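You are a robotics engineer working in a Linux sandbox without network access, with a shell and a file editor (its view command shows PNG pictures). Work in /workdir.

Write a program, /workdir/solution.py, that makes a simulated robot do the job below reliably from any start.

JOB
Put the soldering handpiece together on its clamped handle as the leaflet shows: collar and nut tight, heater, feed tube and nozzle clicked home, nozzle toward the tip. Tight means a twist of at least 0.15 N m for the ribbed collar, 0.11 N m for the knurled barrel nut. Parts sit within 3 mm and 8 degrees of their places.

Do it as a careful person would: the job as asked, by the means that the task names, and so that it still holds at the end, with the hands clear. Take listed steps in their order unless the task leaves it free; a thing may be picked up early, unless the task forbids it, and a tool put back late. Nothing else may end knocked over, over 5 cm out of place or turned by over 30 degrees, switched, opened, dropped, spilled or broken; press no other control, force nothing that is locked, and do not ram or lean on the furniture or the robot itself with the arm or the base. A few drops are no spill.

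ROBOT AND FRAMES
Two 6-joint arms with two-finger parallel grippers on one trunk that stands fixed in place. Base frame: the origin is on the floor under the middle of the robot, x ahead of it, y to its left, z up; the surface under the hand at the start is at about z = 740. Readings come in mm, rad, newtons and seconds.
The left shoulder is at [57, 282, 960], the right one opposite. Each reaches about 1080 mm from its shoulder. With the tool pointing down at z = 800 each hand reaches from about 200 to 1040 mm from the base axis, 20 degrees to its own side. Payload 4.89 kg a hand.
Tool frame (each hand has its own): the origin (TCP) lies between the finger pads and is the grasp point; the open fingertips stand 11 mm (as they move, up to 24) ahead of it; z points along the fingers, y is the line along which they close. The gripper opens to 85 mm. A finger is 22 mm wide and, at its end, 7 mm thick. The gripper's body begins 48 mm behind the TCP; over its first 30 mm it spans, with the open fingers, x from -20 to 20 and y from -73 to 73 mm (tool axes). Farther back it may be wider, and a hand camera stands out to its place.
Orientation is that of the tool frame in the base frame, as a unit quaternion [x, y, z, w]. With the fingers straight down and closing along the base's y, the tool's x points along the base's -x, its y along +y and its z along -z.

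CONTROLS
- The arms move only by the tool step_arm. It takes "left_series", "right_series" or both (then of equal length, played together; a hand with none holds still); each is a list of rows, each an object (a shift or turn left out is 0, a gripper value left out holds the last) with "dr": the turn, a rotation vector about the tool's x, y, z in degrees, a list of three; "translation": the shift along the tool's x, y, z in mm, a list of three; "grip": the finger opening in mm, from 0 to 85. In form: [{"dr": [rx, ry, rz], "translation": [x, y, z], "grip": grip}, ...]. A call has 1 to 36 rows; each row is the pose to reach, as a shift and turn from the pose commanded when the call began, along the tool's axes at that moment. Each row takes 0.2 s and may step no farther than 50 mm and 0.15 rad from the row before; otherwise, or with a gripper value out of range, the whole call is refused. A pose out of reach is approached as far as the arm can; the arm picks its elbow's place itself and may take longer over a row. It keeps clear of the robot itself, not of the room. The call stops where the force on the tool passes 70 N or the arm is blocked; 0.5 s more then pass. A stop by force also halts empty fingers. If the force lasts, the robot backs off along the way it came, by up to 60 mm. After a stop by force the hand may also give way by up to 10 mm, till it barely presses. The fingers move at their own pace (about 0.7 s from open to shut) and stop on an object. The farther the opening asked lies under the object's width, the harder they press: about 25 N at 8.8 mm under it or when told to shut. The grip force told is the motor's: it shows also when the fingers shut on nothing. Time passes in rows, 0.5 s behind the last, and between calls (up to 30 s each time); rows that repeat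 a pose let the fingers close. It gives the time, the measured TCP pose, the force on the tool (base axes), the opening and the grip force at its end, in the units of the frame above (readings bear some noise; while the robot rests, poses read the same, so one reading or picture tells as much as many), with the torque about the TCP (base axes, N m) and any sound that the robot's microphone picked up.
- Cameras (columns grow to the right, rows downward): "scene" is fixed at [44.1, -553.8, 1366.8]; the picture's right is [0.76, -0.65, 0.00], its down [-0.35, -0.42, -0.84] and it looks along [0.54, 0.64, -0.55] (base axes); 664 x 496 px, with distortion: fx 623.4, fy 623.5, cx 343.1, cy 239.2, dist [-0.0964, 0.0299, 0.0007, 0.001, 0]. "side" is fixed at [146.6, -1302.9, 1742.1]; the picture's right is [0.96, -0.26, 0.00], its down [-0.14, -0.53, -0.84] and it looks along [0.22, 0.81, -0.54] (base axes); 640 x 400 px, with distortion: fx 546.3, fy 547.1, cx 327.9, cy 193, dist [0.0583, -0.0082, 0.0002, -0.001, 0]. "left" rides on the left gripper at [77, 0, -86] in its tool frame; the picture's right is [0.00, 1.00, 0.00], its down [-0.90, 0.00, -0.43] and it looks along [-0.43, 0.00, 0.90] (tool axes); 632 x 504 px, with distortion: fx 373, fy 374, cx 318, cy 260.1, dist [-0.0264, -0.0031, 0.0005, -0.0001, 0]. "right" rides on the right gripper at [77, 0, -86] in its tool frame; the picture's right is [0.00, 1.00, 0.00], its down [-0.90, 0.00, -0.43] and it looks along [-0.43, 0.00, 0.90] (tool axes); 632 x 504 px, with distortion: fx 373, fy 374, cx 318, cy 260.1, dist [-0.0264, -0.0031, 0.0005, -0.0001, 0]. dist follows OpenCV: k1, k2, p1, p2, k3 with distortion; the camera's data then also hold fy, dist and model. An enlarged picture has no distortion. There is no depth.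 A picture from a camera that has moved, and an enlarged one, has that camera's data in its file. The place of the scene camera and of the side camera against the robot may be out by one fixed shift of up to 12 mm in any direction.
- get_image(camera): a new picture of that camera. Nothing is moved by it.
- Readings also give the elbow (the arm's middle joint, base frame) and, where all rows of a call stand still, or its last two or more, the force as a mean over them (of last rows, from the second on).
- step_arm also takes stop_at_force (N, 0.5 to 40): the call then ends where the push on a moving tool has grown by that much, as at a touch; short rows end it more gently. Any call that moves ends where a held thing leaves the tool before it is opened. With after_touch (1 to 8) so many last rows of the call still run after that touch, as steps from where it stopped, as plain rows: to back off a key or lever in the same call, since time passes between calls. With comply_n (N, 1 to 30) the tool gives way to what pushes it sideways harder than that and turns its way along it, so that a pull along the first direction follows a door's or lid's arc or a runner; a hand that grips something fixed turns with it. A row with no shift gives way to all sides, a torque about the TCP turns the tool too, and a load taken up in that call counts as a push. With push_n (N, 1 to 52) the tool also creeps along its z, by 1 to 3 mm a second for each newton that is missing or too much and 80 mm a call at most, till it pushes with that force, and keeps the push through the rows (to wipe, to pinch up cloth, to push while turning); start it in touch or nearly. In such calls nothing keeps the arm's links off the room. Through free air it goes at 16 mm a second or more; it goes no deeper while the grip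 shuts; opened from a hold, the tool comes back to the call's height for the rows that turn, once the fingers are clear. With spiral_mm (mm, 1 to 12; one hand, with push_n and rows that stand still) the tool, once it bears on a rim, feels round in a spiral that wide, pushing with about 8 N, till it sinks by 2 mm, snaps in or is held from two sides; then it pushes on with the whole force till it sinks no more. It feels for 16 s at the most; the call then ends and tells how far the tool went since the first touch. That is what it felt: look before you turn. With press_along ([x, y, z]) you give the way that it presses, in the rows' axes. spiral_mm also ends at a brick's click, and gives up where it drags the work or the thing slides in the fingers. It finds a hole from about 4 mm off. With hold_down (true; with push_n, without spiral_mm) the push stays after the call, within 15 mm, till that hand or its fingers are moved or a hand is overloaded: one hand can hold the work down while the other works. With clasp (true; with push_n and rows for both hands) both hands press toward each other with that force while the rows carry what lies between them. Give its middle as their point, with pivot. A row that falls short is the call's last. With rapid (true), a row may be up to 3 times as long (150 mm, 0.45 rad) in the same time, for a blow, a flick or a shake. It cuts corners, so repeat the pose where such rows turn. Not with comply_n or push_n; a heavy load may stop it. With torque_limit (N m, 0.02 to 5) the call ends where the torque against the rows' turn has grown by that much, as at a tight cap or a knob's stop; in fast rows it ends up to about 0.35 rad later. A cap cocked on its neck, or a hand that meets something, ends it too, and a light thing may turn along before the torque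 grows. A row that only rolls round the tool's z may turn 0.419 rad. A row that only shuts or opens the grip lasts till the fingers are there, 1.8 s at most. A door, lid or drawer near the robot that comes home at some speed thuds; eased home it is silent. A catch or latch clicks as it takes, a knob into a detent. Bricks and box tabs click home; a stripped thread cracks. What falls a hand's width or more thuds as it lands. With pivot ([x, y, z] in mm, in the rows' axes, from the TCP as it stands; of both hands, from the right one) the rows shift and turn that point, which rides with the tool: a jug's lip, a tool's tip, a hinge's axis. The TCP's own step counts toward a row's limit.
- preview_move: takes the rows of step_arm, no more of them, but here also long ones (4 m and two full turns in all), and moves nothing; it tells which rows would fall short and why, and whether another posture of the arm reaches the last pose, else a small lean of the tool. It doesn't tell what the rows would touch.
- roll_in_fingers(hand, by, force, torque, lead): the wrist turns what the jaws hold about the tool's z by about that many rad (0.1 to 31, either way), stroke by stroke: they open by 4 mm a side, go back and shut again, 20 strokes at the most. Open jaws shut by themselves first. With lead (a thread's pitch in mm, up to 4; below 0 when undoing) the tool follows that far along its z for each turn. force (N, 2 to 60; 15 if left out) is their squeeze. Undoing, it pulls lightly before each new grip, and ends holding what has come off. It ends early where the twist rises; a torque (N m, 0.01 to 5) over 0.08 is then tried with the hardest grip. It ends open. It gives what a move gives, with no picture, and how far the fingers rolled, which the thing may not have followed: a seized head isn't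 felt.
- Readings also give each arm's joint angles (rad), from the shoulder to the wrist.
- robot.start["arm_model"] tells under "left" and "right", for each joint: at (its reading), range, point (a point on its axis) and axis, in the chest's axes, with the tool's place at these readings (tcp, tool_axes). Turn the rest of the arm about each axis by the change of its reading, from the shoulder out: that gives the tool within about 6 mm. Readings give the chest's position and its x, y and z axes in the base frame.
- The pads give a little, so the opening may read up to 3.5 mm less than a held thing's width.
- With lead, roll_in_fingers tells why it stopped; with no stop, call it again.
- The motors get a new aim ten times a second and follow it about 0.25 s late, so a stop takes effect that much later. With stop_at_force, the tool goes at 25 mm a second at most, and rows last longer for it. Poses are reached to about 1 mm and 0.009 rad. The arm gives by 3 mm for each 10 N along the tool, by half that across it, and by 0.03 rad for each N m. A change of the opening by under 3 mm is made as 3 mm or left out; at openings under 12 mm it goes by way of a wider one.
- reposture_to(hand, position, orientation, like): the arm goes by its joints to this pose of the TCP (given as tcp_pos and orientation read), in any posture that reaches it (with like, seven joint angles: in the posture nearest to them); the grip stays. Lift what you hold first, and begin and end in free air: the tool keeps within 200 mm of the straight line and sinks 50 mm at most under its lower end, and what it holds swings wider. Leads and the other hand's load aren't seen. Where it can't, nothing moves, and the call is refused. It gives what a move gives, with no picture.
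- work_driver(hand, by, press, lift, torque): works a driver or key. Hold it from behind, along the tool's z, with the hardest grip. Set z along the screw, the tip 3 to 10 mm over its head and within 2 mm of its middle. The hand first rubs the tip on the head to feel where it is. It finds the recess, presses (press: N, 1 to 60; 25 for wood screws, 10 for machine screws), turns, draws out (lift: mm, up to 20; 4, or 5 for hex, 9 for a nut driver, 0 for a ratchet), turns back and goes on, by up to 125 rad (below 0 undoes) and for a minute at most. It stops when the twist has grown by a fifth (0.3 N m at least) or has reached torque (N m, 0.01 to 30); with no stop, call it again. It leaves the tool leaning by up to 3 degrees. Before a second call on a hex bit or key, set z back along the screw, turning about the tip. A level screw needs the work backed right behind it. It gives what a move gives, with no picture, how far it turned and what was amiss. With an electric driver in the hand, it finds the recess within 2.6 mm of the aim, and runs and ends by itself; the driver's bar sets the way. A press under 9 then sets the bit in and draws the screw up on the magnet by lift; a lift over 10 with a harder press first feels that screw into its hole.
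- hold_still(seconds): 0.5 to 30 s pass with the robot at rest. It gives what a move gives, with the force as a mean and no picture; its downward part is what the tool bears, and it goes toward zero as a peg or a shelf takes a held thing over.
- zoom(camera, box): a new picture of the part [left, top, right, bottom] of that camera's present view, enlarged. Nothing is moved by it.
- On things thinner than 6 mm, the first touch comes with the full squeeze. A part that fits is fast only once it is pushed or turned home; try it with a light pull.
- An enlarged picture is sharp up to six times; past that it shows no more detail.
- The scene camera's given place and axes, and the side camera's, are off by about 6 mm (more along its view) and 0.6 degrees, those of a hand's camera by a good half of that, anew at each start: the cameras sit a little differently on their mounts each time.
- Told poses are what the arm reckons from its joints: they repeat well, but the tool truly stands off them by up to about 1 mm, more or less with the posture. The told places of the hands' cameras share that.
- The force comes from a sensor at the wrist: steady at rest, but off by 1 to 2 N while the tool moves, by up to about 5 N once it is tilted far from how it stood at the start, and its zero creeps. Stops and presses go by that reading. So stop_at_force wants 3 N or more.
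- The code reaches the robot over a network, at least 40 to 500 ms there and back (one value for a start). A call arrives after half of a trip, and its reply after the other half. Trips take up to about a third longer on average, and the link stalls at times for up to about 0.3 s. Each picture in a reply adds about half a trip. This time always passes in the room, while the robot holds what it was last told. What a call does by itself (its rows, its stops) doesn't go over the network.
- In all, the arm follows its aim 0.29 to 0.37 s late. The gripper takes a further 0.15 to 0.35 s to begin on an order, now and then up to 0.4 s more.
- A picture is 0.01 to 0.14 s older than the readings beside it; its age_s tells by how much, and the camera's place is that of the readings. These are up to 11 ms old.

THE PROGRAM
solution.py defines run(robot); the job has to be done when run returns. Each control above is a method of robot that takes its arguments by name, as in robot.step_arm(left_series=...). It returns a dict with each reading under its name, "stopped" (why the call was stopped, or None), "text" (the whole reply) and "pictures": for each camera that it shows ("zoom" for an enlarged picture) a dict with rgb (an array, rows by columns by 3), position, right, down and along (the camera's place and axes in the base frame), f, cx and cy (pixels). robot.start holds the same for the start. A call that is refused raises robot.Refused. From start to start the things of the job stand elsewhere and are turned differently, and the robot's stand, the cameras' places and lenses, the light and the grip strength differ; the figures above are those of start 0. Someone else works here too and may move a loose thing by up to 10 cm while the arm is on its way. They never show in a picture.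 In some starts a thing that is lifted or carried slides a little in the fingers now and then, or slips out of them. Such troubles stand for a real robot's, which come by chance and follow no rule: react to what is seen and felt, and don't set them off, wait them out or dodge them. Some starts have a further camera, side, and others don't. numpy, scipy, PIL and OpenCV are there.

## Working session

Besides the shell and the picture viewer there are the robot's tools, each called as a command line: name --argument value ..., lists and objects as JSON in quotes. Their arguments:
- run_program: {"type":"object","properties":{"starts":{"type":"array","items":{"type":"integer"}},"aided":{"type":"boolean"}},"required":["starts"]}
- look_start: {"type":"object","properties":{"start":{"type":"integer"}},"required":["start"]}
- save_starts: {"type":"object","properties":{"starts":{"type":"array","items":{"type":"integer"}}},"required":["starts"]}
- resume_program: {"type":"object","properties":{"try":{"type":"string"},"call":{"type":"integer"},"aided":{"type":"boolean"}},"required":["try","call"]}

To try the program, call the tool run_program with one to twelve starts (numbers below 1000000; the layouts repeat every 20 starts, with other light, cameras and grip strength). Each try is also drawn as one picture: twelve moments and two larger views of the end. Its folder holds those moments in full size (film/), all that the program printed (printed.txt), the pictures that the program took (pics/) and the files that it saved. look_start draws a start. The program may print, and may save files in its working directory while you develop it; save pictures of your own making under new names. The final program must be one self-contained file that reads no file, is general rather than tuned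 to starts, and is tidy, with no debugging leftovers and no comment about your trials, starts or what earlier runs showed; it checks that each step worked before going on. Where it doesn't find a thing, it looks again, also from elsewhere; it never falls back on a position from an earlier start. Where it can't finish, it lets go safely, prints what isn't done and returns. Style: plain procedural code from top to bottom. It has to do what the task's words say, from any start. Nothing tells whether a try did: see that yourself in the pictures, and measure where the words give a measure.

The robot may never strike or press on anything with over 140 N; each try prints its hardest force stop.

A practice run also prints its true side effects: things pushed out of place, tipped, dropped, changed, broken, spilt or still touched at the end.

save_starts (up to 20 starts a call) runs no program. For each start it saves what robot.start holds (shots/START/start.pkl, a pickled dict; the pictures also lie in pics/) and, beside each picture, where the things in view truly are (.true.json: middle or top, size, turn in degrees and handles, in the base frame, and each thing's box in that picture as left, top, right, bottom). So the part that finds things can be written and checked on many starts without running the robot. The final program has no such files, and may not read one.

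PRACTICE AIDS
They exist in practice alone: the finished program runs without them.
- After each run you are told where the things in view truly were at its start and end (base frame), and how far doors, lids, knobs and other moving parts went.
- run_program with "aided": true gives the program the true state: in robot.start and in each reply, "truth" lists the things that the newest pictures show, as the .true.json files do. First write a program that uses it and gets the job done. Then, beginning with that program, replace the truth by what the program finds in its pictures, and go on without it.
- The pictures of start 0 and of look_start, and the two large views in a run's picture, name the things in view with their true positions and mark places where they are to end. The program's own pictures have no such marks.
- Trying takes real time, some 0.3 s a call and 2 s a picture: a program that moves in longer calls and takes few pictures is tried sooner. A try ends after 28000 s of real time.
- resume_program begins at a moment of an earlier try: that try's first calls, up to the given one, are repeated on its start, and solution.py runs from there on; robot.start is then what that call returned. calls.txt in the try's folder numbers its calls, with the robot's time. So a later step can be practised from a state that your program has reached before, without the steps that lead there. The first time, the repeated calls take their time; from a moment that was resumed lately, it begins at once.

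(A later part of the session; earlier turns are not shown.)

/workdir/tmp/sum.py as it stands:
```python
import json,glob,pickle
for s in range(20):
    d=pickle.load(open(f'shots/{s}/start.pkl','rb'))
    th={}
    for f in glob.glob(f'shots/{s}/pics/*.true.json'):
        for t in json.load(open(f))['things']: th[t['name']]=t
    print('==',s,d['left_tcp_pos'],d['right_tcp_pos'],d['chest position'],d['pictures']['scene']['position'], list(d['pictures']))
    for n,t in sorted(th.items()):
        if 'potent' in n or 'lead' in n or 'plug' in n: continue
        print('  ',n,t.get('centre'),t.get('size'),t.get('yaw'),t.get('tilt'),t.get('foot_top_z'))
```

View /workdir/tmp/scenes0.png

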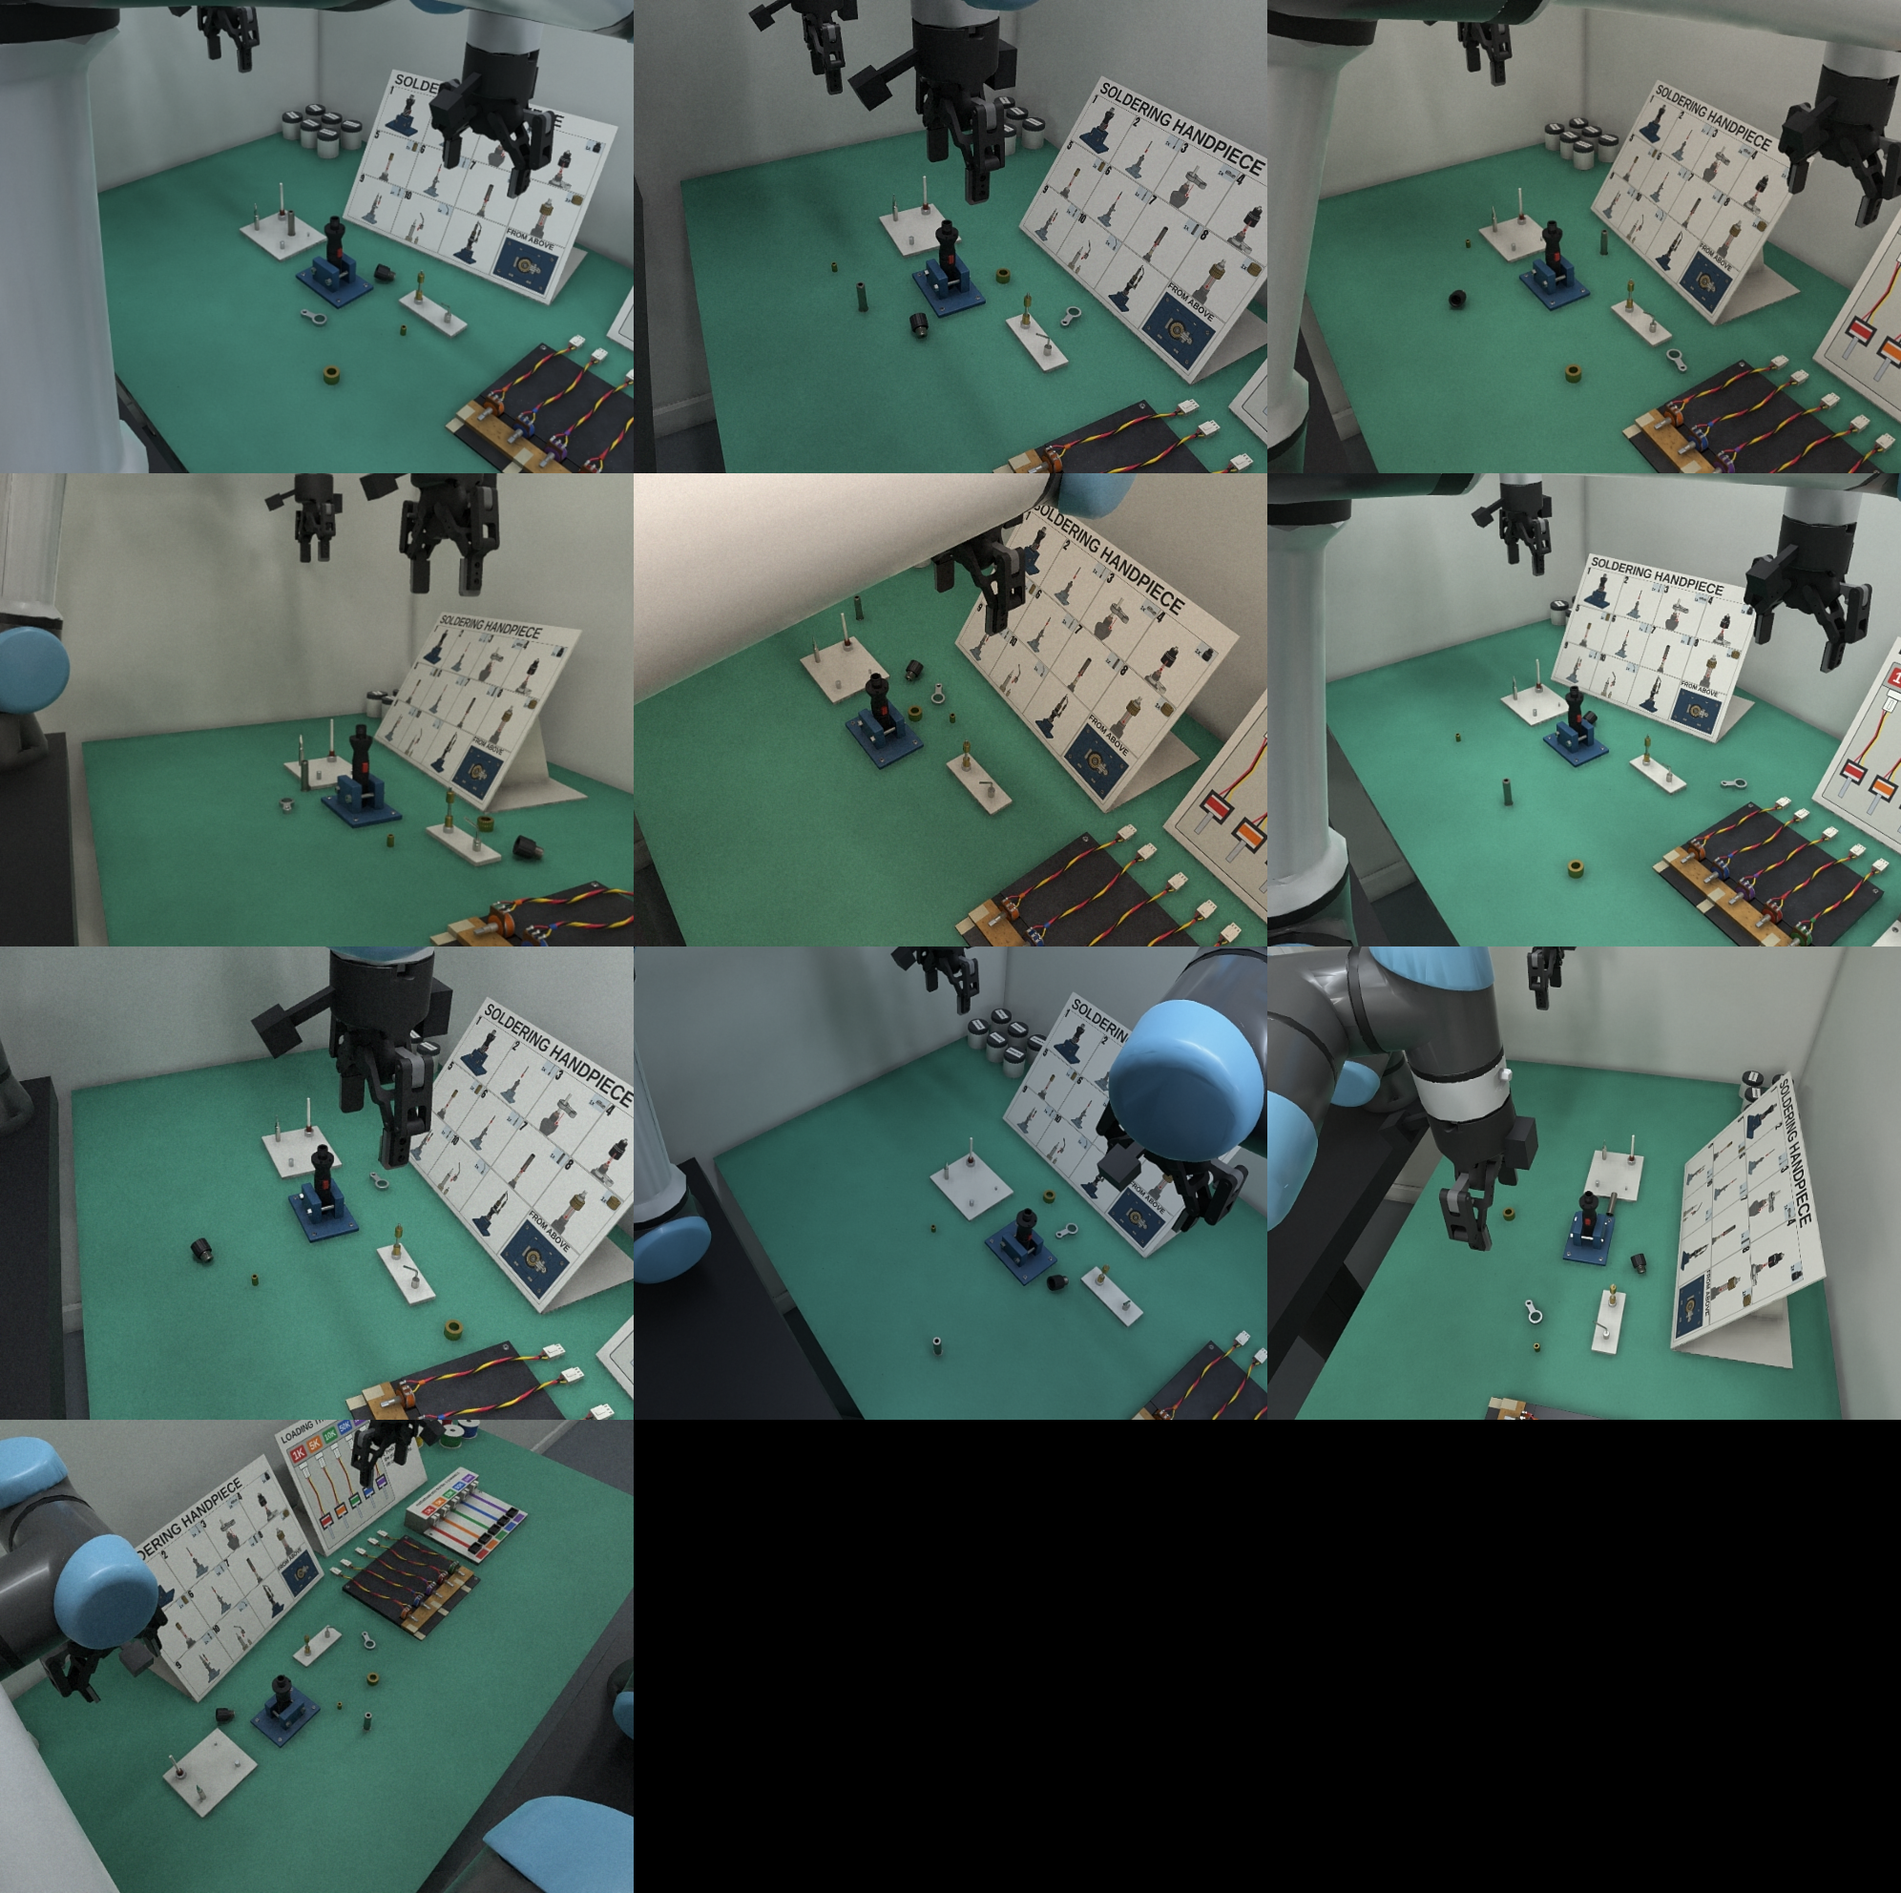

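```bash
cd /workdir; cat > lib0.py <<'E'
import math, time
import numpy as np, cv2
from scipy.spatial.transform import Rotation as Rot
S={}
def call(name,**k):
    r=getattr(S['robot'],name)(**k)
    if 'left_tcp_pos' in r: S['last']=r
    return r
def pose(h):
    r=S['last']
    return np.array(r[h+'_tcp_pos'],float), Rot.from_quat(r[h+'_orientation']).as_matrix()
DOWN=np.diag([-1.,1,-1])
def rz(a): return Rot.from_euler('z',a,degrees=True).as_matrix()
def ry(a): return Rot.from_euler('y',a,degrees=True).as_matrix()
def rx(a): return Rot.from_euler('x',a,degrees=True).as_matrix()
def goto(h,p,R=None,grip=None,step=40,astep=0.13,**k):
    while True:
        p0,R0=pose(h)
        if R is None: R=R0
        d=R0.T@(np.array(p,float)-p0); w=Rot.from_matrix(R0.T@R).as_rotvec()
        n=max(1,math.ceil(np.linalg.norm(d)/step),math.ceil(np.linalg.norm(w)/astep))
        rows=[]
        for i in range(1,min(n,36)+1):
            row={'translation':(d*i/n).tolist(),'dr':np.degrees(w*i/n).tolist()}
            if grip is not None: row['grip']=grip
            rows.append(row)
        r=call('step_arm',**{h+'_series':rows},**k)
        if n<=36 or r['stopped']: return r
def save(p,name):
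    import pickle
    cv2.imwrite(name+'.png',p['rgb'][...,::-1])
    pickle.dump({k:v for k,v in p.items() if k!='rgb'},open(name+'.pkl','wb'))
E
cat lib0.py > solution.py; cat >> solution.py <<'E'
def run(robot):
    S['robot']=robot; S['last']=robot.start
    h='right'
    r=goto(h,[600,-60,1000],DOWN); print(r['text'], list(r.get('pictures',{})))
    r=goto(h,[560,60,1050],ry(-25)@DOWN); print(r['text'])
    r=call('get_image',camera=h); print(r['text']); save(r['pictures'][h],'leaf')
    p=r['pictures'][h]
    for i in range(4):
      for j in range(3):
        r=call('zoom',camera=h,box=[100+i*110,60+j*100,100+i*110+130,60+j*100+110]); save(r['pictures']['zoom'],f'z{i}{j}')
    print(r['text'], {k:v for k,v in r['pictures']['zoom'].items() if k!='rgb'}, r['pictures']['zoom']['rgb'].shape)
E
```

```text
(no output)
```

run_program --starts '[13]' --aided true

```text
start 13: the program ran to its end; ended at 5 s after 15 calls; force stops 0; side effects: none; picture: runs/002_start13/film.png
truly, at the start (base frame, mm): feed bracket middle [689.0, 36.0, 744.0], turned 124.0 degrees; brass spacer middle [411.0, -28.0, 747.0], turned 52.0 degrees; soldering tip middle [550.0, 240.0, 776.0], turned 90.0 degrees; steel barrel middle [513.0, -67.0, 765.0], turned -5.0 degrees; ceramic heater middle [610.0, 240.0, 787.0], turned -90.0 degrees; ribbed collar middle [684.0, -20.0, 753.0], turned 78.0 degrees; knurled barrel nut middle [550.0, -155.0, 747.0], turned 63.0 degrees; feed tube middle [625.0, -100.0, 780.0], turned -90.0 degrees; bent nozzle middle [616.0, -160.0, 772.0], turned 0.0 degrees; orange-banded potentiometer middle [529.0, -313.0, 761.0], turned -90.0 degrees; leaflet middle [832.0, 88.0, 873.0], turned -90.0 degrees; blue-banded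 potentiometer middle [529.0, -359.0, 761.0], turned -90.0 degrees; orange-sleeved lead middle [637.0, -313.0, 760.0]; blue-sleeved lead middle [637.0, -359.0, 760.0]; purple-banded potentiometer middle [529.0, -405.0, 761.0], turned -90.0 degrees; tub of rivets middle [871.0, 409.0, 769.0], turned -77.0 degrees
truly, at the end (base frame, mm): feed bracket middle [689.0, 36.0, 744.0], turned 124.0 degrees; brass spacer middle [411.0, -28.0, 747.0], turned 52.0 degrees; soldering tip middle [550.0, 240.0, 776.0], turned 90.0 degrees; steel barrel middle [513.0, -67.0, 765.0], turned -5.0 degrees; ceramic heater middle [610.0, 240.0, 787.0], turned -90.0 degrees; ribbed collar middle [684.0, -20.0, 753.0], turned 78.0 degrees; knurled barrel nut middle [550.0, -155.0, 747.0], turned 63.0 degrees; feed tube middle [625.0, -100.0, 780.0], turned -90.0 degrees; bent nozzle middle [616.0, -160.0, 772.0], turned 0.0 degrees; leaflet middle [832.0, 88.0, 873.0], turned -90.0 degrees; tub of rivets middle [871.0, 409.0, 769.0], turned -77.0 degrees; tub of springs middle [875.0, 477.0, 769.0], turned -90.0 degrees; tub of grommets middle [945.0, 409.0, 769.0], turned -77.0 degrees; tub of washers middle [871.0, 545.0, 769.0], turned -103.0 degrees; tub of ferrules middle [941.0, 477.0, 769.0], turned -90.0 degrees
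time_s: 2.0
left_tcp_pos: [684.9, 284.5, 1050.6]
left_orientation: [0.0, 1.0, 0.0, 0.0]
left_contact_force: [0.2, 0.4, -0.2]
left_ft_torque: [-0.05, 0.02, 0.0]
left_gripper_width: 85.3
left_gripper_force: 0.1
left_joint angles: [0.003, 0.335, 0.0, 1.412, 1.747, 1.571, 0.002]
left_elbow: [198.9, 413.0, 1361.0]
right_tcp_pos: [600.0, -59.1, 1000.0]
right_orientation: [0.0, 1.0, -0.001, -0.001]
right_contact_force: [-0.2, -0.1, -0.1]
right_ft_torque: [0.0, -0.03, 0.0]
right_gripper_width: 85.3
right_gripper_force: 0.1
right_joint angles: [0.382, 0.386, 0.0, 1.473, 1.857, 1.573, 0.38]
right_elbow: [206.1, -354.0, 1353.9]
right joints allow a turn about the tool's z of: [2.618, -3.316]
chest position: [-0.0, 0.0, 960.0]
chest axes: [[1.0, 0.0001, 0.0], [-0.0001, 1.0, 0.0], [0.0, 0.0, 1.0]] []
time_s: 3.5
left_tcp_pos: [684.8, 284.5, 1050.6]
left_orientation: [0.0, 1.0, 0.0, 0.0]
left_contact_force: [0.0, 0.3, 0.0]
left_ft_torque: [-0.03, -0.02, -0.01]
left_gripper_width: 85.3
left_gripper_force: 0.0
left_joint angles: [0.003, 0.335, 0.0, 1.412, 1.747, 1.571, 0.002]
left_elbow: [198.9, 413.0, 1361.0]
right_tcp_pos: [559.9, 59.4, 1050.6]
right_orientation: [0.001, 0.976, 0.002, 0.216]
right_contact_force: [-1.7, 0.6, -0.8]
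right_ft_torque: [-0.1, -0.27, -0.03]
right_gripper_width: 85.3
right_gripper_force: 0.1
right_joint angles: [0.66, 0.342, 0.0, 1.553, 2.25, 1.829, 0.616]
right_elbow: [168.2, -326.9, 1360.3]
right joints allow a turn about the tool's z of: [2.443, -3.665]
chest position: [-0.1, 0.1, 960.0]
chest axes: [[1.0, 0.0, 0.0], [0.0, 1.0, -0.0001], [0.0, 0.0001, 1.0]]
taken
4.53 times; it has an f, cx and cy of its own {'position': array([ 454.8,   58.6, 1096.8]), 'right': array([0.0026, 1.    , 0.0071]), 'down': array([ 0.6371, -0.0071,  0.7708]), 'along': array([ 0.7708,  0.0025, -0.6371]), 'f': 1690.1, 'cx': -494.8, 'cy': 0.7, 'age_s': 0.027} (504, 632, 3)
```

```bash
cd /workdir; ls -R runs/002_start13; cat runs/002_start13/calls.txt
```

```text
runs/002_start13:
calls.txt
film
film.png
leaf.pkl
leaf.png
pics
printed.txt
solution.py
z00.pkl
z00.png
z01.pkl
z01.png
z02.pkl
z02.png
z10.pkl
z10.png
z11.pkl
z11.png
z12.pkl
z12.png
z20.pkl
z20.png
z21.pkl
z21.png
z22.pkl
z22.png
z30.pkl
z30.png
z31.pkl
z31.png
z32.pkl
z32.png

runs/002_start13/film:
00_0s.png
01_0s.png
02_0s.png
03_0s.png
04_0s.png
05_0s.png
06_5s.png
07_5s.png
08_5s.png
09_5s.png
10_5s.png
11_5s.png

runs/002_start13/pics:
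000_left.json
000_left.png
000_right.json
000_right.png
000_scene.json
000_scene.png
000_side.json
000_side.png
003_right.json
003_right.png
004_zoom.json
004_zoom.png
005_zoom.json
005_zoom.png
006_zoom.json
006_zoom.png
007_zoom.json
007_zoom.png
008_zoom.json
008_zoom.png
009_zoom.json
009_zoom.png
010_zoom.json
010_zoom.png
011_zoom.json
011_zoom.png
012_zoom.json
012_zoom.png
013_zoom.json
013_zoom.png
014_zoom.json
014_zoom.png
015_zoom.json
015_zoom.png
1 2.0 s step_arm
2 3.5 s step_arm
3 3.5 s get_image
4 3.6 s zoom
5 3.8 s zoom
6 3.9 s zoom
7 4.0 s zoom
8 4.1 s zoom
9 4.2 s zoom
10 4.4 s zoom
11 4.5 s zoom
12 4.6 s zoom
13 4.7 s zoom
14 4.9 s zoom
15 5.0 s zoom
```

View /workdir/runs/002_start13/leaf.png

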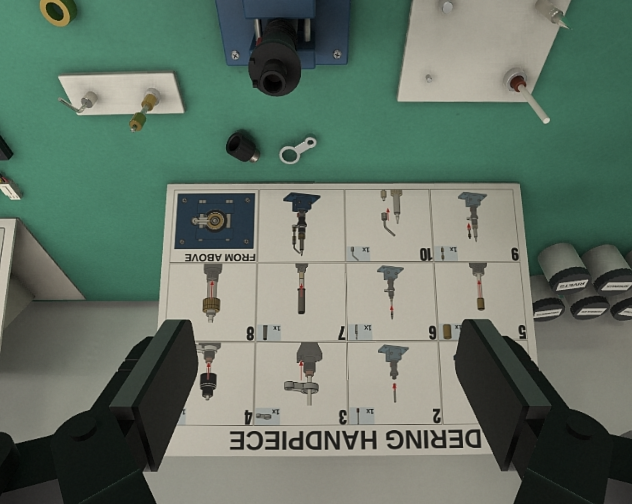

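```bash
cd /workdir; cat >> lib0.py <<'E'
def project(cam,P):
    d=np.array(P,float)-cam['position']
    z=d@cam['along']; x=d@cam['right']/z; y=d@cam['down']/z
    if 'dist' in cam:
        k1,k2,p1,p2,k3=cam['dist']; r2=x*x+y*y; g=1+k1*r2+k2*r2*r2+k3*r2**3
        x,y=x*g+2*p1*x*y+p2*(r2+2*x*x), y*g+p1*(r2+2*y*y)+2*p2*x*y
    return np.stack([cam['cx']+cam['f']*x, cam['cy']+cam.get('fy',cam['f'])*y],-1)
def handcam(h):
    p,R=pose(h); c=dict(S['robot'].start['pictures'][h]); 
    r0=S['robot'].start; p0=np.array(r0[h+'_tcp_pos']); R0=Rot.from_quat(r0[h+'_orientation']).as_matrix()
    c['position']=p+R@R0.T@(c['position']-p0)
    for k in ('right','down','along'): c[k]=R@R0.T@c[k]
    return c
def zoom_at(h,P,size):
    c=handcam(h); u,v=project(c,P); z=(np.array(P)-c['position'])@c['along']
    hh=size/2*c['f']/z; hw=hh*632/504
    box=[max(0,u-hw),max(0,v-hh),min(632,u+hw),min(504,v+hh)]
    return call('zoom',camera=h,box=[float(b) for b in box])['pictures']['zoom']
E
cat lib0.py > solution.py; cat >> solution.py <<'E'
def run(robot):
    S['robot']=robot; S['last']=robot.start
    h='right'
    r=goto('left',[600,450,1100],DOWN)
    r=goto(h,[600,88,1120],ry(-48)@DOWN); print(r['text'])
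    r=call('get_image',camera=h); print(r['text']); save(r['pictures'][h],'leaf')
    for i in range(4):
      for j in range(3):
        t=(0.14+0.27*j)
        P=[736+ t*150,88+ (1.5-i)*100, 740+t*265]
        save(zoom_at(h,P,125),f'z{i}{j}')
E
```

```text
(no output)
```

run_program --starts '[13]' --aided true

```text
start 13: the program ran to its end; ended at 6 s after 15 calls; force stops 0; side effects: none; picture: runs/003_start13/film.png
truly, at the start (base frame, mm): feed bracket middle [689.0, 36.0, 744.0], turned 124.0 degrees; brass spacer middle [411.0, -28.0, 747.0], turned 52.0 degrees; soldering tip middle [550.0, 240.0, 776.0], turned 90.0 degrees; steel barrel middle [513.0, -67.0, 765.0], turned -5.0 degrees; ceramic heater middle [610.0, 240.0, 787.0], turned -90.0 degrees; ribbed collar middle [684.0, -20.0, 753.0], turned 78.0 degrees; knurled barrel nut middle [550.0, -155.0, 747.0], turned 63.0 degrees; feed tube middle [625.0, -100.0, 780.0], turned -90.0 degrees; bent nozzle middle [616.0, -160.0, 772.0], turned 0.0 degrees; orange-banded potentiometer middle [529.0, -313.0, 761.0], turned -90.0 degrees; leaflet middle [832.0, 88.0, 873.0], turned -90.0 degrees; blue-banded potentiometer middle [529.0, -359.0, 761.0], turned -90.0 degrees; orange-sleeved lead middle [637.0, -313.0, 760.0]; blue-sleeved lead middle [637.0, -359.0, 760.0]; purple-banded potentiometer middle [529.0, -405.0, 761.0], turned -90.0 degrees; tub of rivets middle [871.0, 409.0, 769.0], turned -77.0 degrees
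truly, at the end (base frame, mm): feed bracket middle [689.0, 36.0, 744.0], turned 124.0 degrees; brass spacer middle [411.0, -28.0, 747.0], turned 52.0 degrees; soldering tip middle [550.0, 240.0, 776.0], turned 90.0 degrees; steel barrel middle [513.0, -67.0, 765.0], turned -5.0 degrees; ceramic heater middle [610.0, 240.0, 787.0], turned -90.0 degrees; ribbed collar middle [684.0, -20.0, 753.0], turned 78.0 degrees; knurled barrel nut middle [550.0, -155.0, 747.0], turned 63.0 degrees; feed tube middle [625.0, -100.0, 780.0], turned -90.0 degrees; bent nozzle middle [616.0, -160.0, 772.0], turned 0.0 degrees; leaflet middle [832.0, 88.0, 873.0], turned -90.0 degrees; tub of rivets middle [871.0, 409.0, 769.0], turned -77.0 degrees; tub of springs middle [875.0, 477.0, 769.0], turned -90.0 degrees; tub of washers middle [871.0, 545.0, 769.0], turned -103.0 degrees
time_s: 4.1
left_tcp_pos: [600.1, 447.4, 1099.8]
left_orientation: [0.001, 1.0, 0.0, -0.001]
left_contact_force: [0.2, 0.4, -0.1]
left_ft_torque: [-0.03, 0.01, 0.0]
left_gripper_width: 85.3
left_gripper_force: 0.1
left_joint angles: [-0.304, 0.08, 0.0, 1.597, 1.677, 1.571, -0.305]
left_elbow: [95.1, 424.0, 1384.0]
right_tcp_pos: [599.3, 88.2, 1120.7]
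right_orientation: [0.0, 0.914, -0.003, 0.405]
right_contact_force: [-2.6, 0.4, -0.6]
right_ft_torque: [-0.11, -0.31, -0.02]
right_gripper_width: 85.3
right_gripper_force: 0.1
right_joint angles: [0.74, 0.393, 0.0, 1.52, 2.594, 2.1, 0.552]
right_elbow: [175.9, -305.0, 1353.3]
right joints allow a turn about the tool's z of: [2.443, -3.491]
the left forearm leant on something, up to 32 N
chest position: [0.2, -0.7, 960.1]
chest axes: [[1.0, 0.0001, -0.0002], [-0.0001, 1.0, 0.0008], [0.0002, -0.0008, 1.0]]
hardest press of base, trunk or arm so far: 32 N
taken
```

```bash
cd /workdir; python3 -c "
from PIL import Image
d='runs/003_start13/'
for j in range(3):
  im=Image.new('RGB',(632*2,504*2))
  for i in range(4):
    im.paste(Image.open(d+f'z{i}{j}.png').rotate(180),((i%2)*632,(i//2)*504))
  im.save(f'tmp/leaf{j}.png')
"
```

```text
(no output)
```

View /workdir/tmp/leaf2.png

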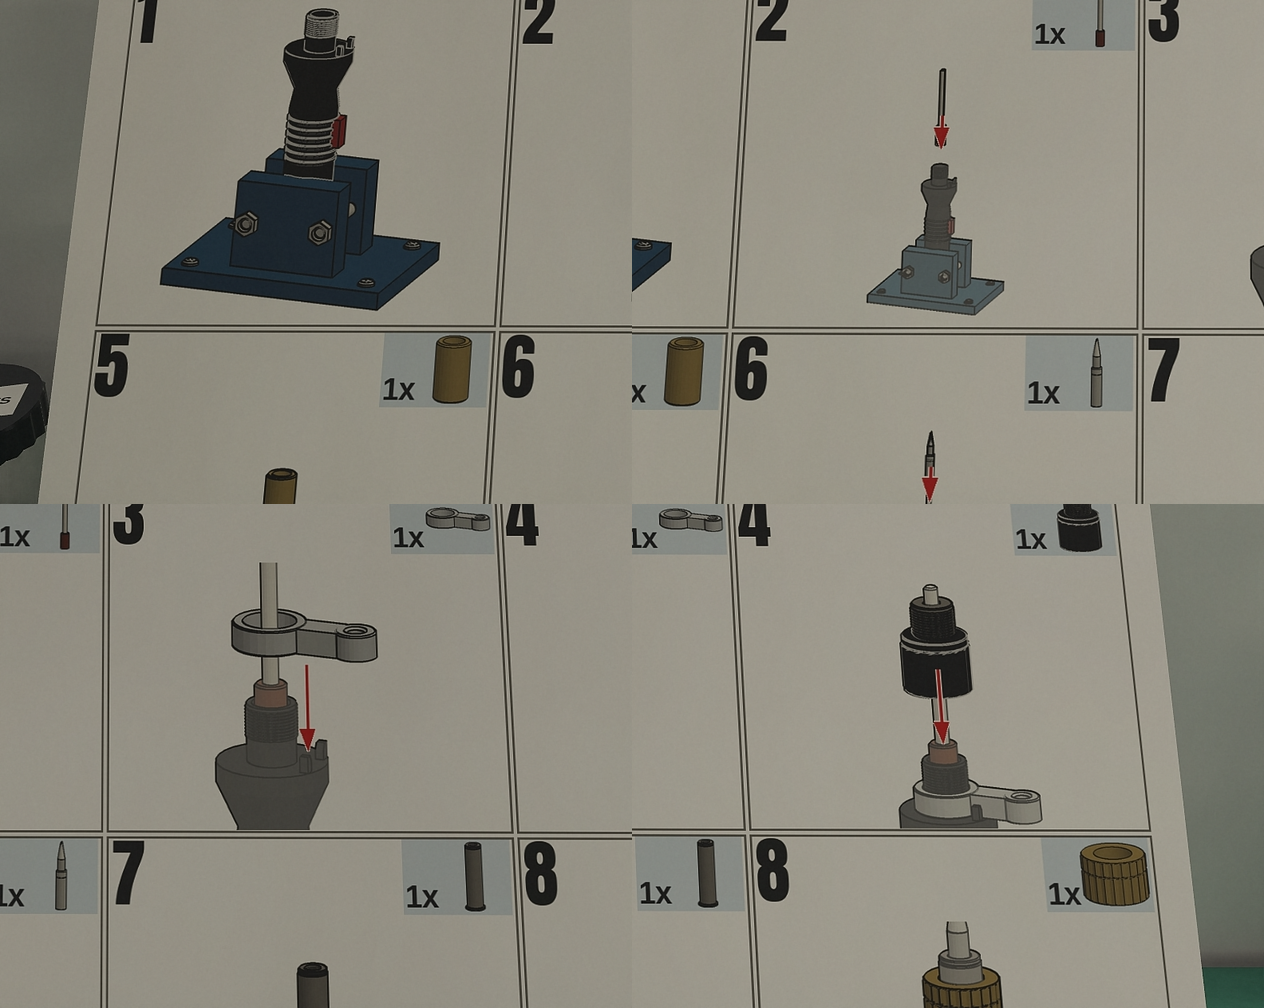

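View /workdir/tmp/leaf1.png

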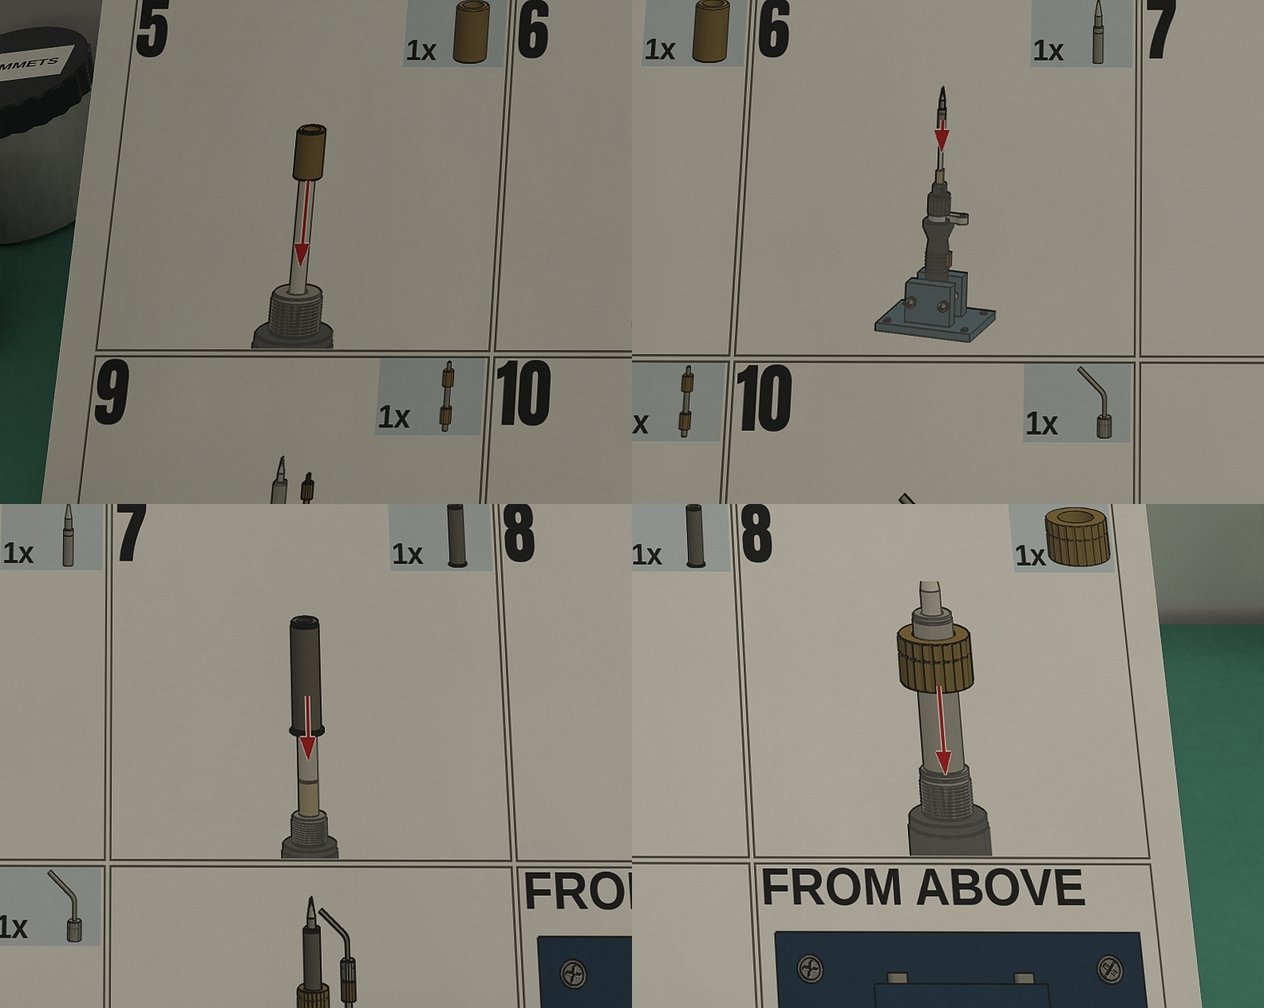

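View /workdir/tmp/leaf0.png

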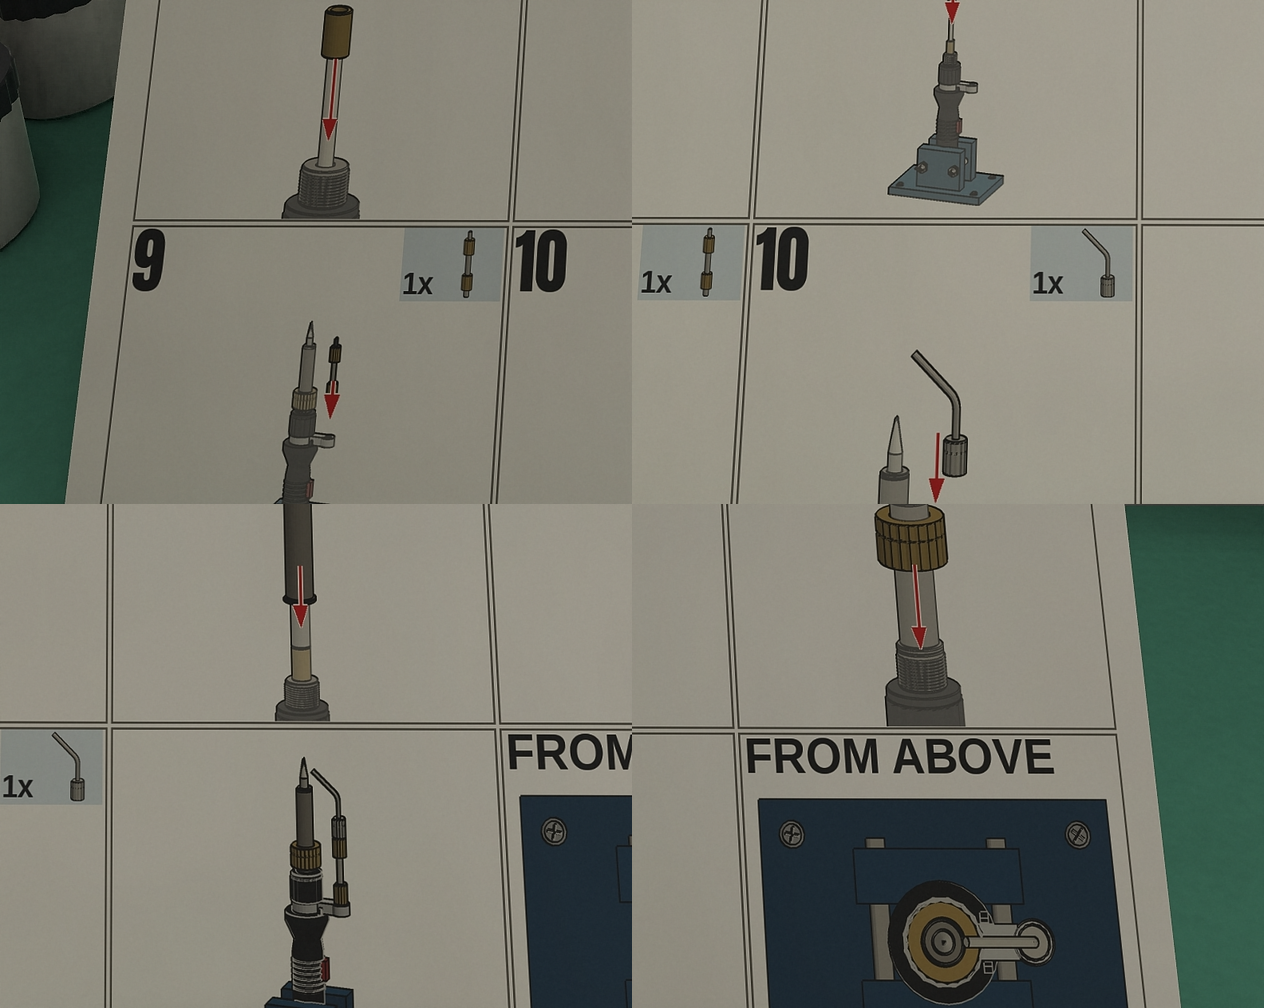

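View /workdir/runs/003_start13/film.png

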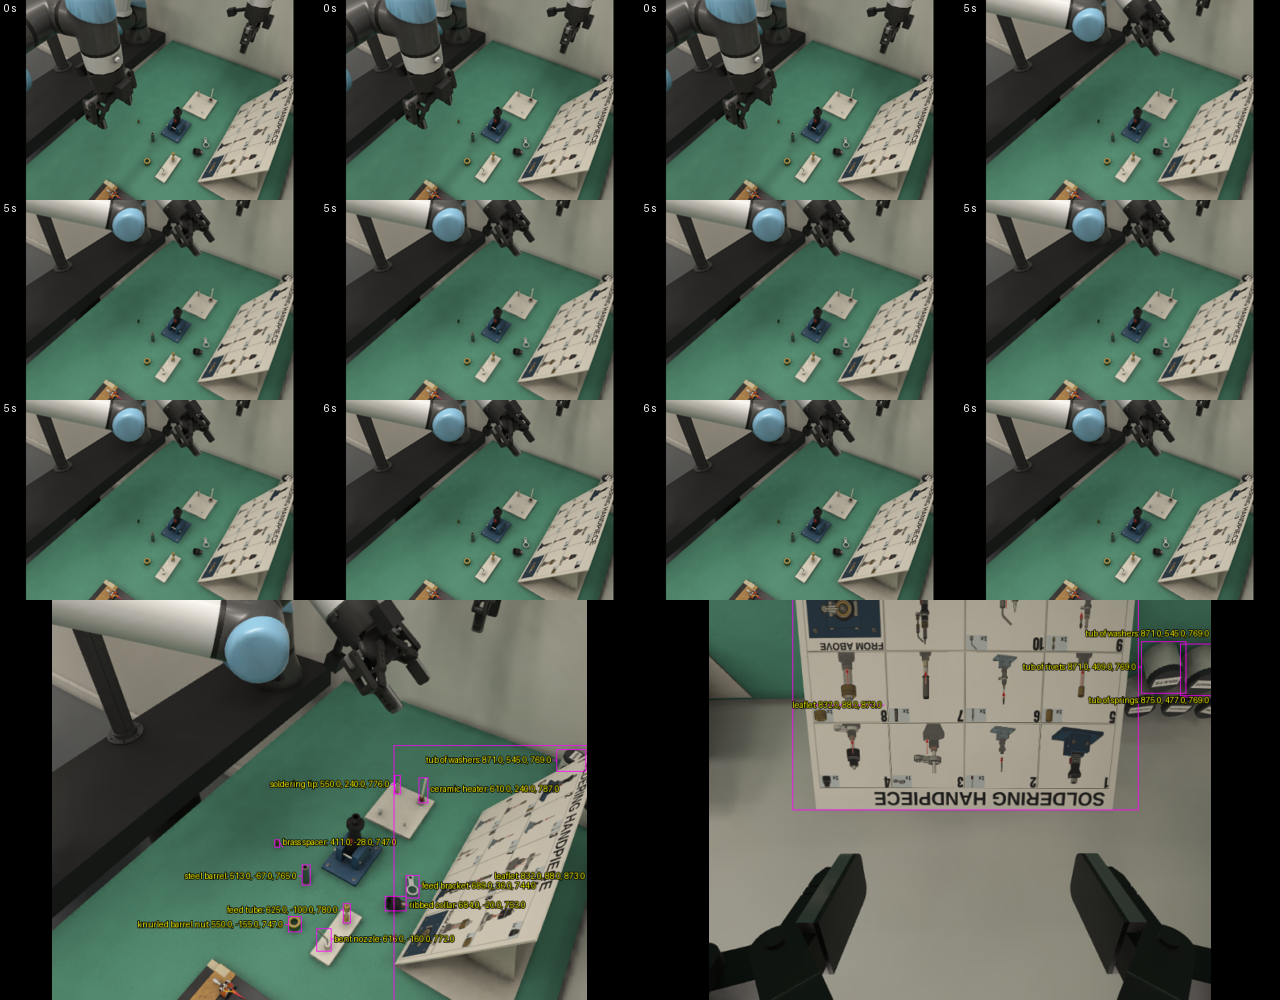

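```bash
cd /workdir
cat >> lib0.py <<'E'
CAMP=np.array([77.,0,-86])
def view_pose(P,az,el,dist,off=0):
    "camera at dist from P, looking along azimuth az, down by el; target off degrees above picture centre"
    R=rz(az)@ry(-(90-el-25.4+off))@DOWN
    d=np.array([math.cos(math.radians(az))*math.cos(math.radians(el)),math.sin(math.radians(az))*math.cos(math.radians(el)),-math.sin(math.radians(el))])
    return np.array(P,float)-dist*d-R@CAMP,R
E
cat lib0.py > solution.py; cat >> solution.py <<'E'
def shot(h,name,P,az,el,dist,size,off=0):
    p,R=view_pose(P,az,el,dist,off)
    p0,R0=pose(h)
    if np.linalg.norm(p-p0)>60:
        goto(h,[p0[0],p0[1],max(p0[2],960)])
        goto(h,[p[0],p[1],max(p[2],960)],R)
    r=goto(h,p,R); call('hold_still',seconds=0.5)
    print(name,p.round(),pose(h)[0],r['stopped'],[l for l in r['text'].split('\n') if 'leant' in l or 'short' in l])
    save(zoom_at(h,P,size),name)
def run(robot):
    S['robot']=robot; S['last']=robot.start
    h='right'
    goto('left',[450,350,1150],DOWN)
    H=[565,50,860]
    shot(h,'handle_top',H,0,88,200,150)
    shot(h,'handle_a',H,0,8,200,70)
    shot(h,'handle_b',H,70,10,200,70)
    shot(h,'handle_c',H,70,50,170,60)
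    shot(h,'tube',[625,-100,780],0,20,200,80)
    shot(h,'nozzle',[620,-160,775],80,20,200,70)
    shot(h,'nozzle_top',[620,-160,775],0,88,200,60)
    shot(h,'tube_top',[625,-100,800],0,80,200,40)
    shot(h,'nut',[550,-155,747],0,25,200,40)
    shot(h,'nut_top',[550,-155,747],0,80,200,40)
    shot(h,'barrel',[513,-67,765],0,20,220,70)
    shot(h,'barrel_top',[513,-67,780],0,80,200,40)
    shot(h,'spacer',[411,-28,747],45,25,200,40)
    shot(h,'spacer_top',[411,-28,747],0,80,200,40)
    shot(h,'collar_top',[684,-20,753],0,88,200,50)
    shot(h,'collar_in',[684,-20,753],78,40,200,50)
    shot(h,'bracket_top',[689,36,744],0,88,200,60)
    shot(h,'bracket',[689,36,744],34,50,220,60)
    goto(h,pose(h)[0]+[0,0,150]); goto(h,[450,-200,1100],DOWN)
    h='left'
    shot(h,'heater',[610,240,787],-30,20,220,95)
    shot(h,'tip',[550,240,776],-30,20,200,75)
    shot(h,'plate',[580,210,750],0,80,220,150)
E
```

```text
(no output)
```

run_program --starts '[13]' --aided true

```text
start 13: the program ran to its end; ended at 134 s after 106 calls; force stops 0; side effects: none; picture: runs/004_start13/film.png
truly, at the start (base frame, mm): feed bracket middle [689.0, 36.0, 744.0], turned 124.0 degrees; brass spacer middle [411.0, -28.0, 747.0], turned 52.0 degrees; soldering tip middle [550.0, 240.0, 776.0], turned 90.0 degrees; steel barrel middle [513.0, -67.0, 765.0], turned -5.0 degrees; ceramic heater middle [610.0, 240.0, 787.0], turned -90.0 degrees; ribbed collar middle [684.0, -20.0, 753.0], turned 78.0 degrees; knurled barrel nut middle [550.0, -155.0, 747.0], turned 63.0 degrees; feed tube middle [625.0, -100.0, 780.0], turned -90.0 degrees; bent nozzle middle [616.0, -160.0, 772.0], turned 0.0 degrees; orange-banded potentiometer middle [529.0, -313.0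, 761.0], turned -90.0 degrees; leaflet middle [832.0, 88.0, 873.0], turned -90.0 degrees; blue-banded potentiometer middle [529.0, -359.0, 761.0], turned -90.0 degrees; orange-sleeved lead middle [637.0, -313.0, 760.0]; blue-sleeved lead middle [637.0, -359.0, 760.0]; purple-banded potentiometer middle [529.0, -405.0, 761.0], turned -90.0 degrees; tub of rivets middle [871.0, 409.0, 769.0], turned -77.0 degrees
truly, at the end (base frame, mm): feed bracket middle [689.0, 36.0, 744.0], turned 124.0 degrees; brass spacer middle [411.0, -28.0, 747.0], turned 52.0 degrees; soldering tip middle [550.0, 240.0, 776.0], turned 90.0 degrees; steel barrel middle [513.0, -67.0, 765.0], turned -5.0 degrees; ceramic heater middle [610.0, 240.0, 787.0], turned -90.0 degrees; ribbed collar middle [684.0, -20.0, 753.0], turned 78.0 degrees; knurled barrel nut middle [550.0, -155.0, 747.0], turned 63.0 degrees; feed tube middle [625.0, -100.0, 780.0], turned -90.0 degrees; bent nozzle middle [616.0, -160.0, 772.0], turned 0.0 degrees; leaflet middle [832.0, 88.0, 873.0], turned -90.0 degrees; tub of rivets middle [871.0, 409.0, 769.0], turned -77.0 degrees; orange-banded potentiometer middle [529.0, -313.0, 761.0], turned -90.0 degrees; blue-banded potentiometer middle [529.0, -359.0, 761.0], turned -90.0 degrees; tub of springs middle [875.0, 477.0, 769.0], turned -90.0 degrees; orange-sleeved lead middle [637.0, -313.0, 760.0]; purple-banded potentiometer middle [529.0, -405.0, 761.0], turned -90.0 degrees
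handle_top [595.  50. 950.] [594.2  49.4 950.6] None []
handle_a [481.  50. 905.] [480.9  50.7 904.4] None []
handle_b [537. -27. 908.] [536.2 -27.1 908.5] None []
handle_c [561.  38. 926.] [560.3  38.  926.2] None []
tube [ 552. -100.  841.] [ 551.3 -100.4  840.5] None []
nozzle [ 607. -232.  836.] [ 607.4 -231.2  836.9] None []
nozzle_top [ 650. -160.  865.] [ 650.7 -159.8  865. ] None []
tube_top [ 642. -100.  894.] [642.  -99.3 893.7] None []
nut [ 483. -155.  814.] [ 481.7 -155.7  813.4] None []
nut_top [ 567. -155.  841.] [ 567.5 -154.7  840. ] None []
barrel [421. -67. 833.] [422.4 -67.2 832.7] None []
barrel_top [530. -67. 874.] [530.1 -66.7 873.5] None []
spacer [364. -75. 814.] [363.9 -75.9 814.5] None []
spacer_top [428. -28. 841.] [427.3 -27.7 841. ] None []
collar_top [714. -20. 843.] [713.5 -19.9 843. ] None []
collar_in [674. -66. 835.] [673.4 -66.4 834.9] None []
bracket_top [719.  36. 834.] [719.  36. 835.] None []
bracket [652.  11. 849.] [651.6  10.5 849.3] None []
heater [531. 286. 855.] [530.6 285.  855.1] None []
tip [487. 276. 837.] [487.5 276.6 837.9] None []
plate [593. 210. 863.] [593.3 210.5 863.9] None []
```

```bash
cd /workdir; cat > mos.py <<'E'
import sys,cv2,numpy as np
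def mosaic(files,out,cols=3,rot=True,gamma=0.7,scale=1.0):
    ims=[]
    for f in files:
        im=cv2.imread(f)
        if rot: im=im[::-1,::-1]
        im=(255*(im/255.)**gamma).astype(np.uint8)
        c=np.zeros((504,664 if im.shape[1]>632 else 632,3),np.uint8); c[:im.shape[0],:im.shape[1]]=im[:504,:c.shape[1]]
        c=c[:,:632].copy()
        cv2.putText(c,f.split('/')[-1][:-4],(5,20),0,0.6,(0,255,255),2)
        ims.append(cv2.resize(c,None,fx=scale,fy=scale,interpolation=cv2.INTER_AREA))
    while len(ims)%cols: ims.append(ims[0]*0)
    cv2.imwrite(out,np.vstack([np.hstack(ims[i:i+cols]) for i in range(0,len(ims),cols)]))
if __name__=='__main__':
    import argparse
    a=argparse.ArgumentParser(); a.add_argument('dir'); a.add_argument('names',nargs='+'); a.add_argument('-c',type=int,default=3); a.add_argument('-s',type=float,default=1); a.add_argument('-n',action='store_true'); a.add_argument('-o',default='tmp/m.png'); a.add_argument('-g',type=float,default=.7)
    a=a.parse_args()
    import glob
    fs=[]
    for n in a.names: fs+=sorted(glob.glob(f'{a.dir}/{n}.png'))
    mosaic(fs,a.o,a.c,not a.n,a.g,a.s)
E
python3 mos.py runs/004_start13 handle_top handle_a handle_b handle_c -c 2 -o tmp/m1.png
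python3 mos.py runs/004_start13 tube nozzle nozzle_top tube_top heater tip -o tmp/m2.png
python3 mos.py runs/004_start13 nut nut_top barrel barrel_top spacer spacer_top -o tmp/m3.png
python3 mos.py runs/004_start13 collar_top collar_in bracket_top bracket plate -o tmp/m4.png
```

```text
(no output)
```

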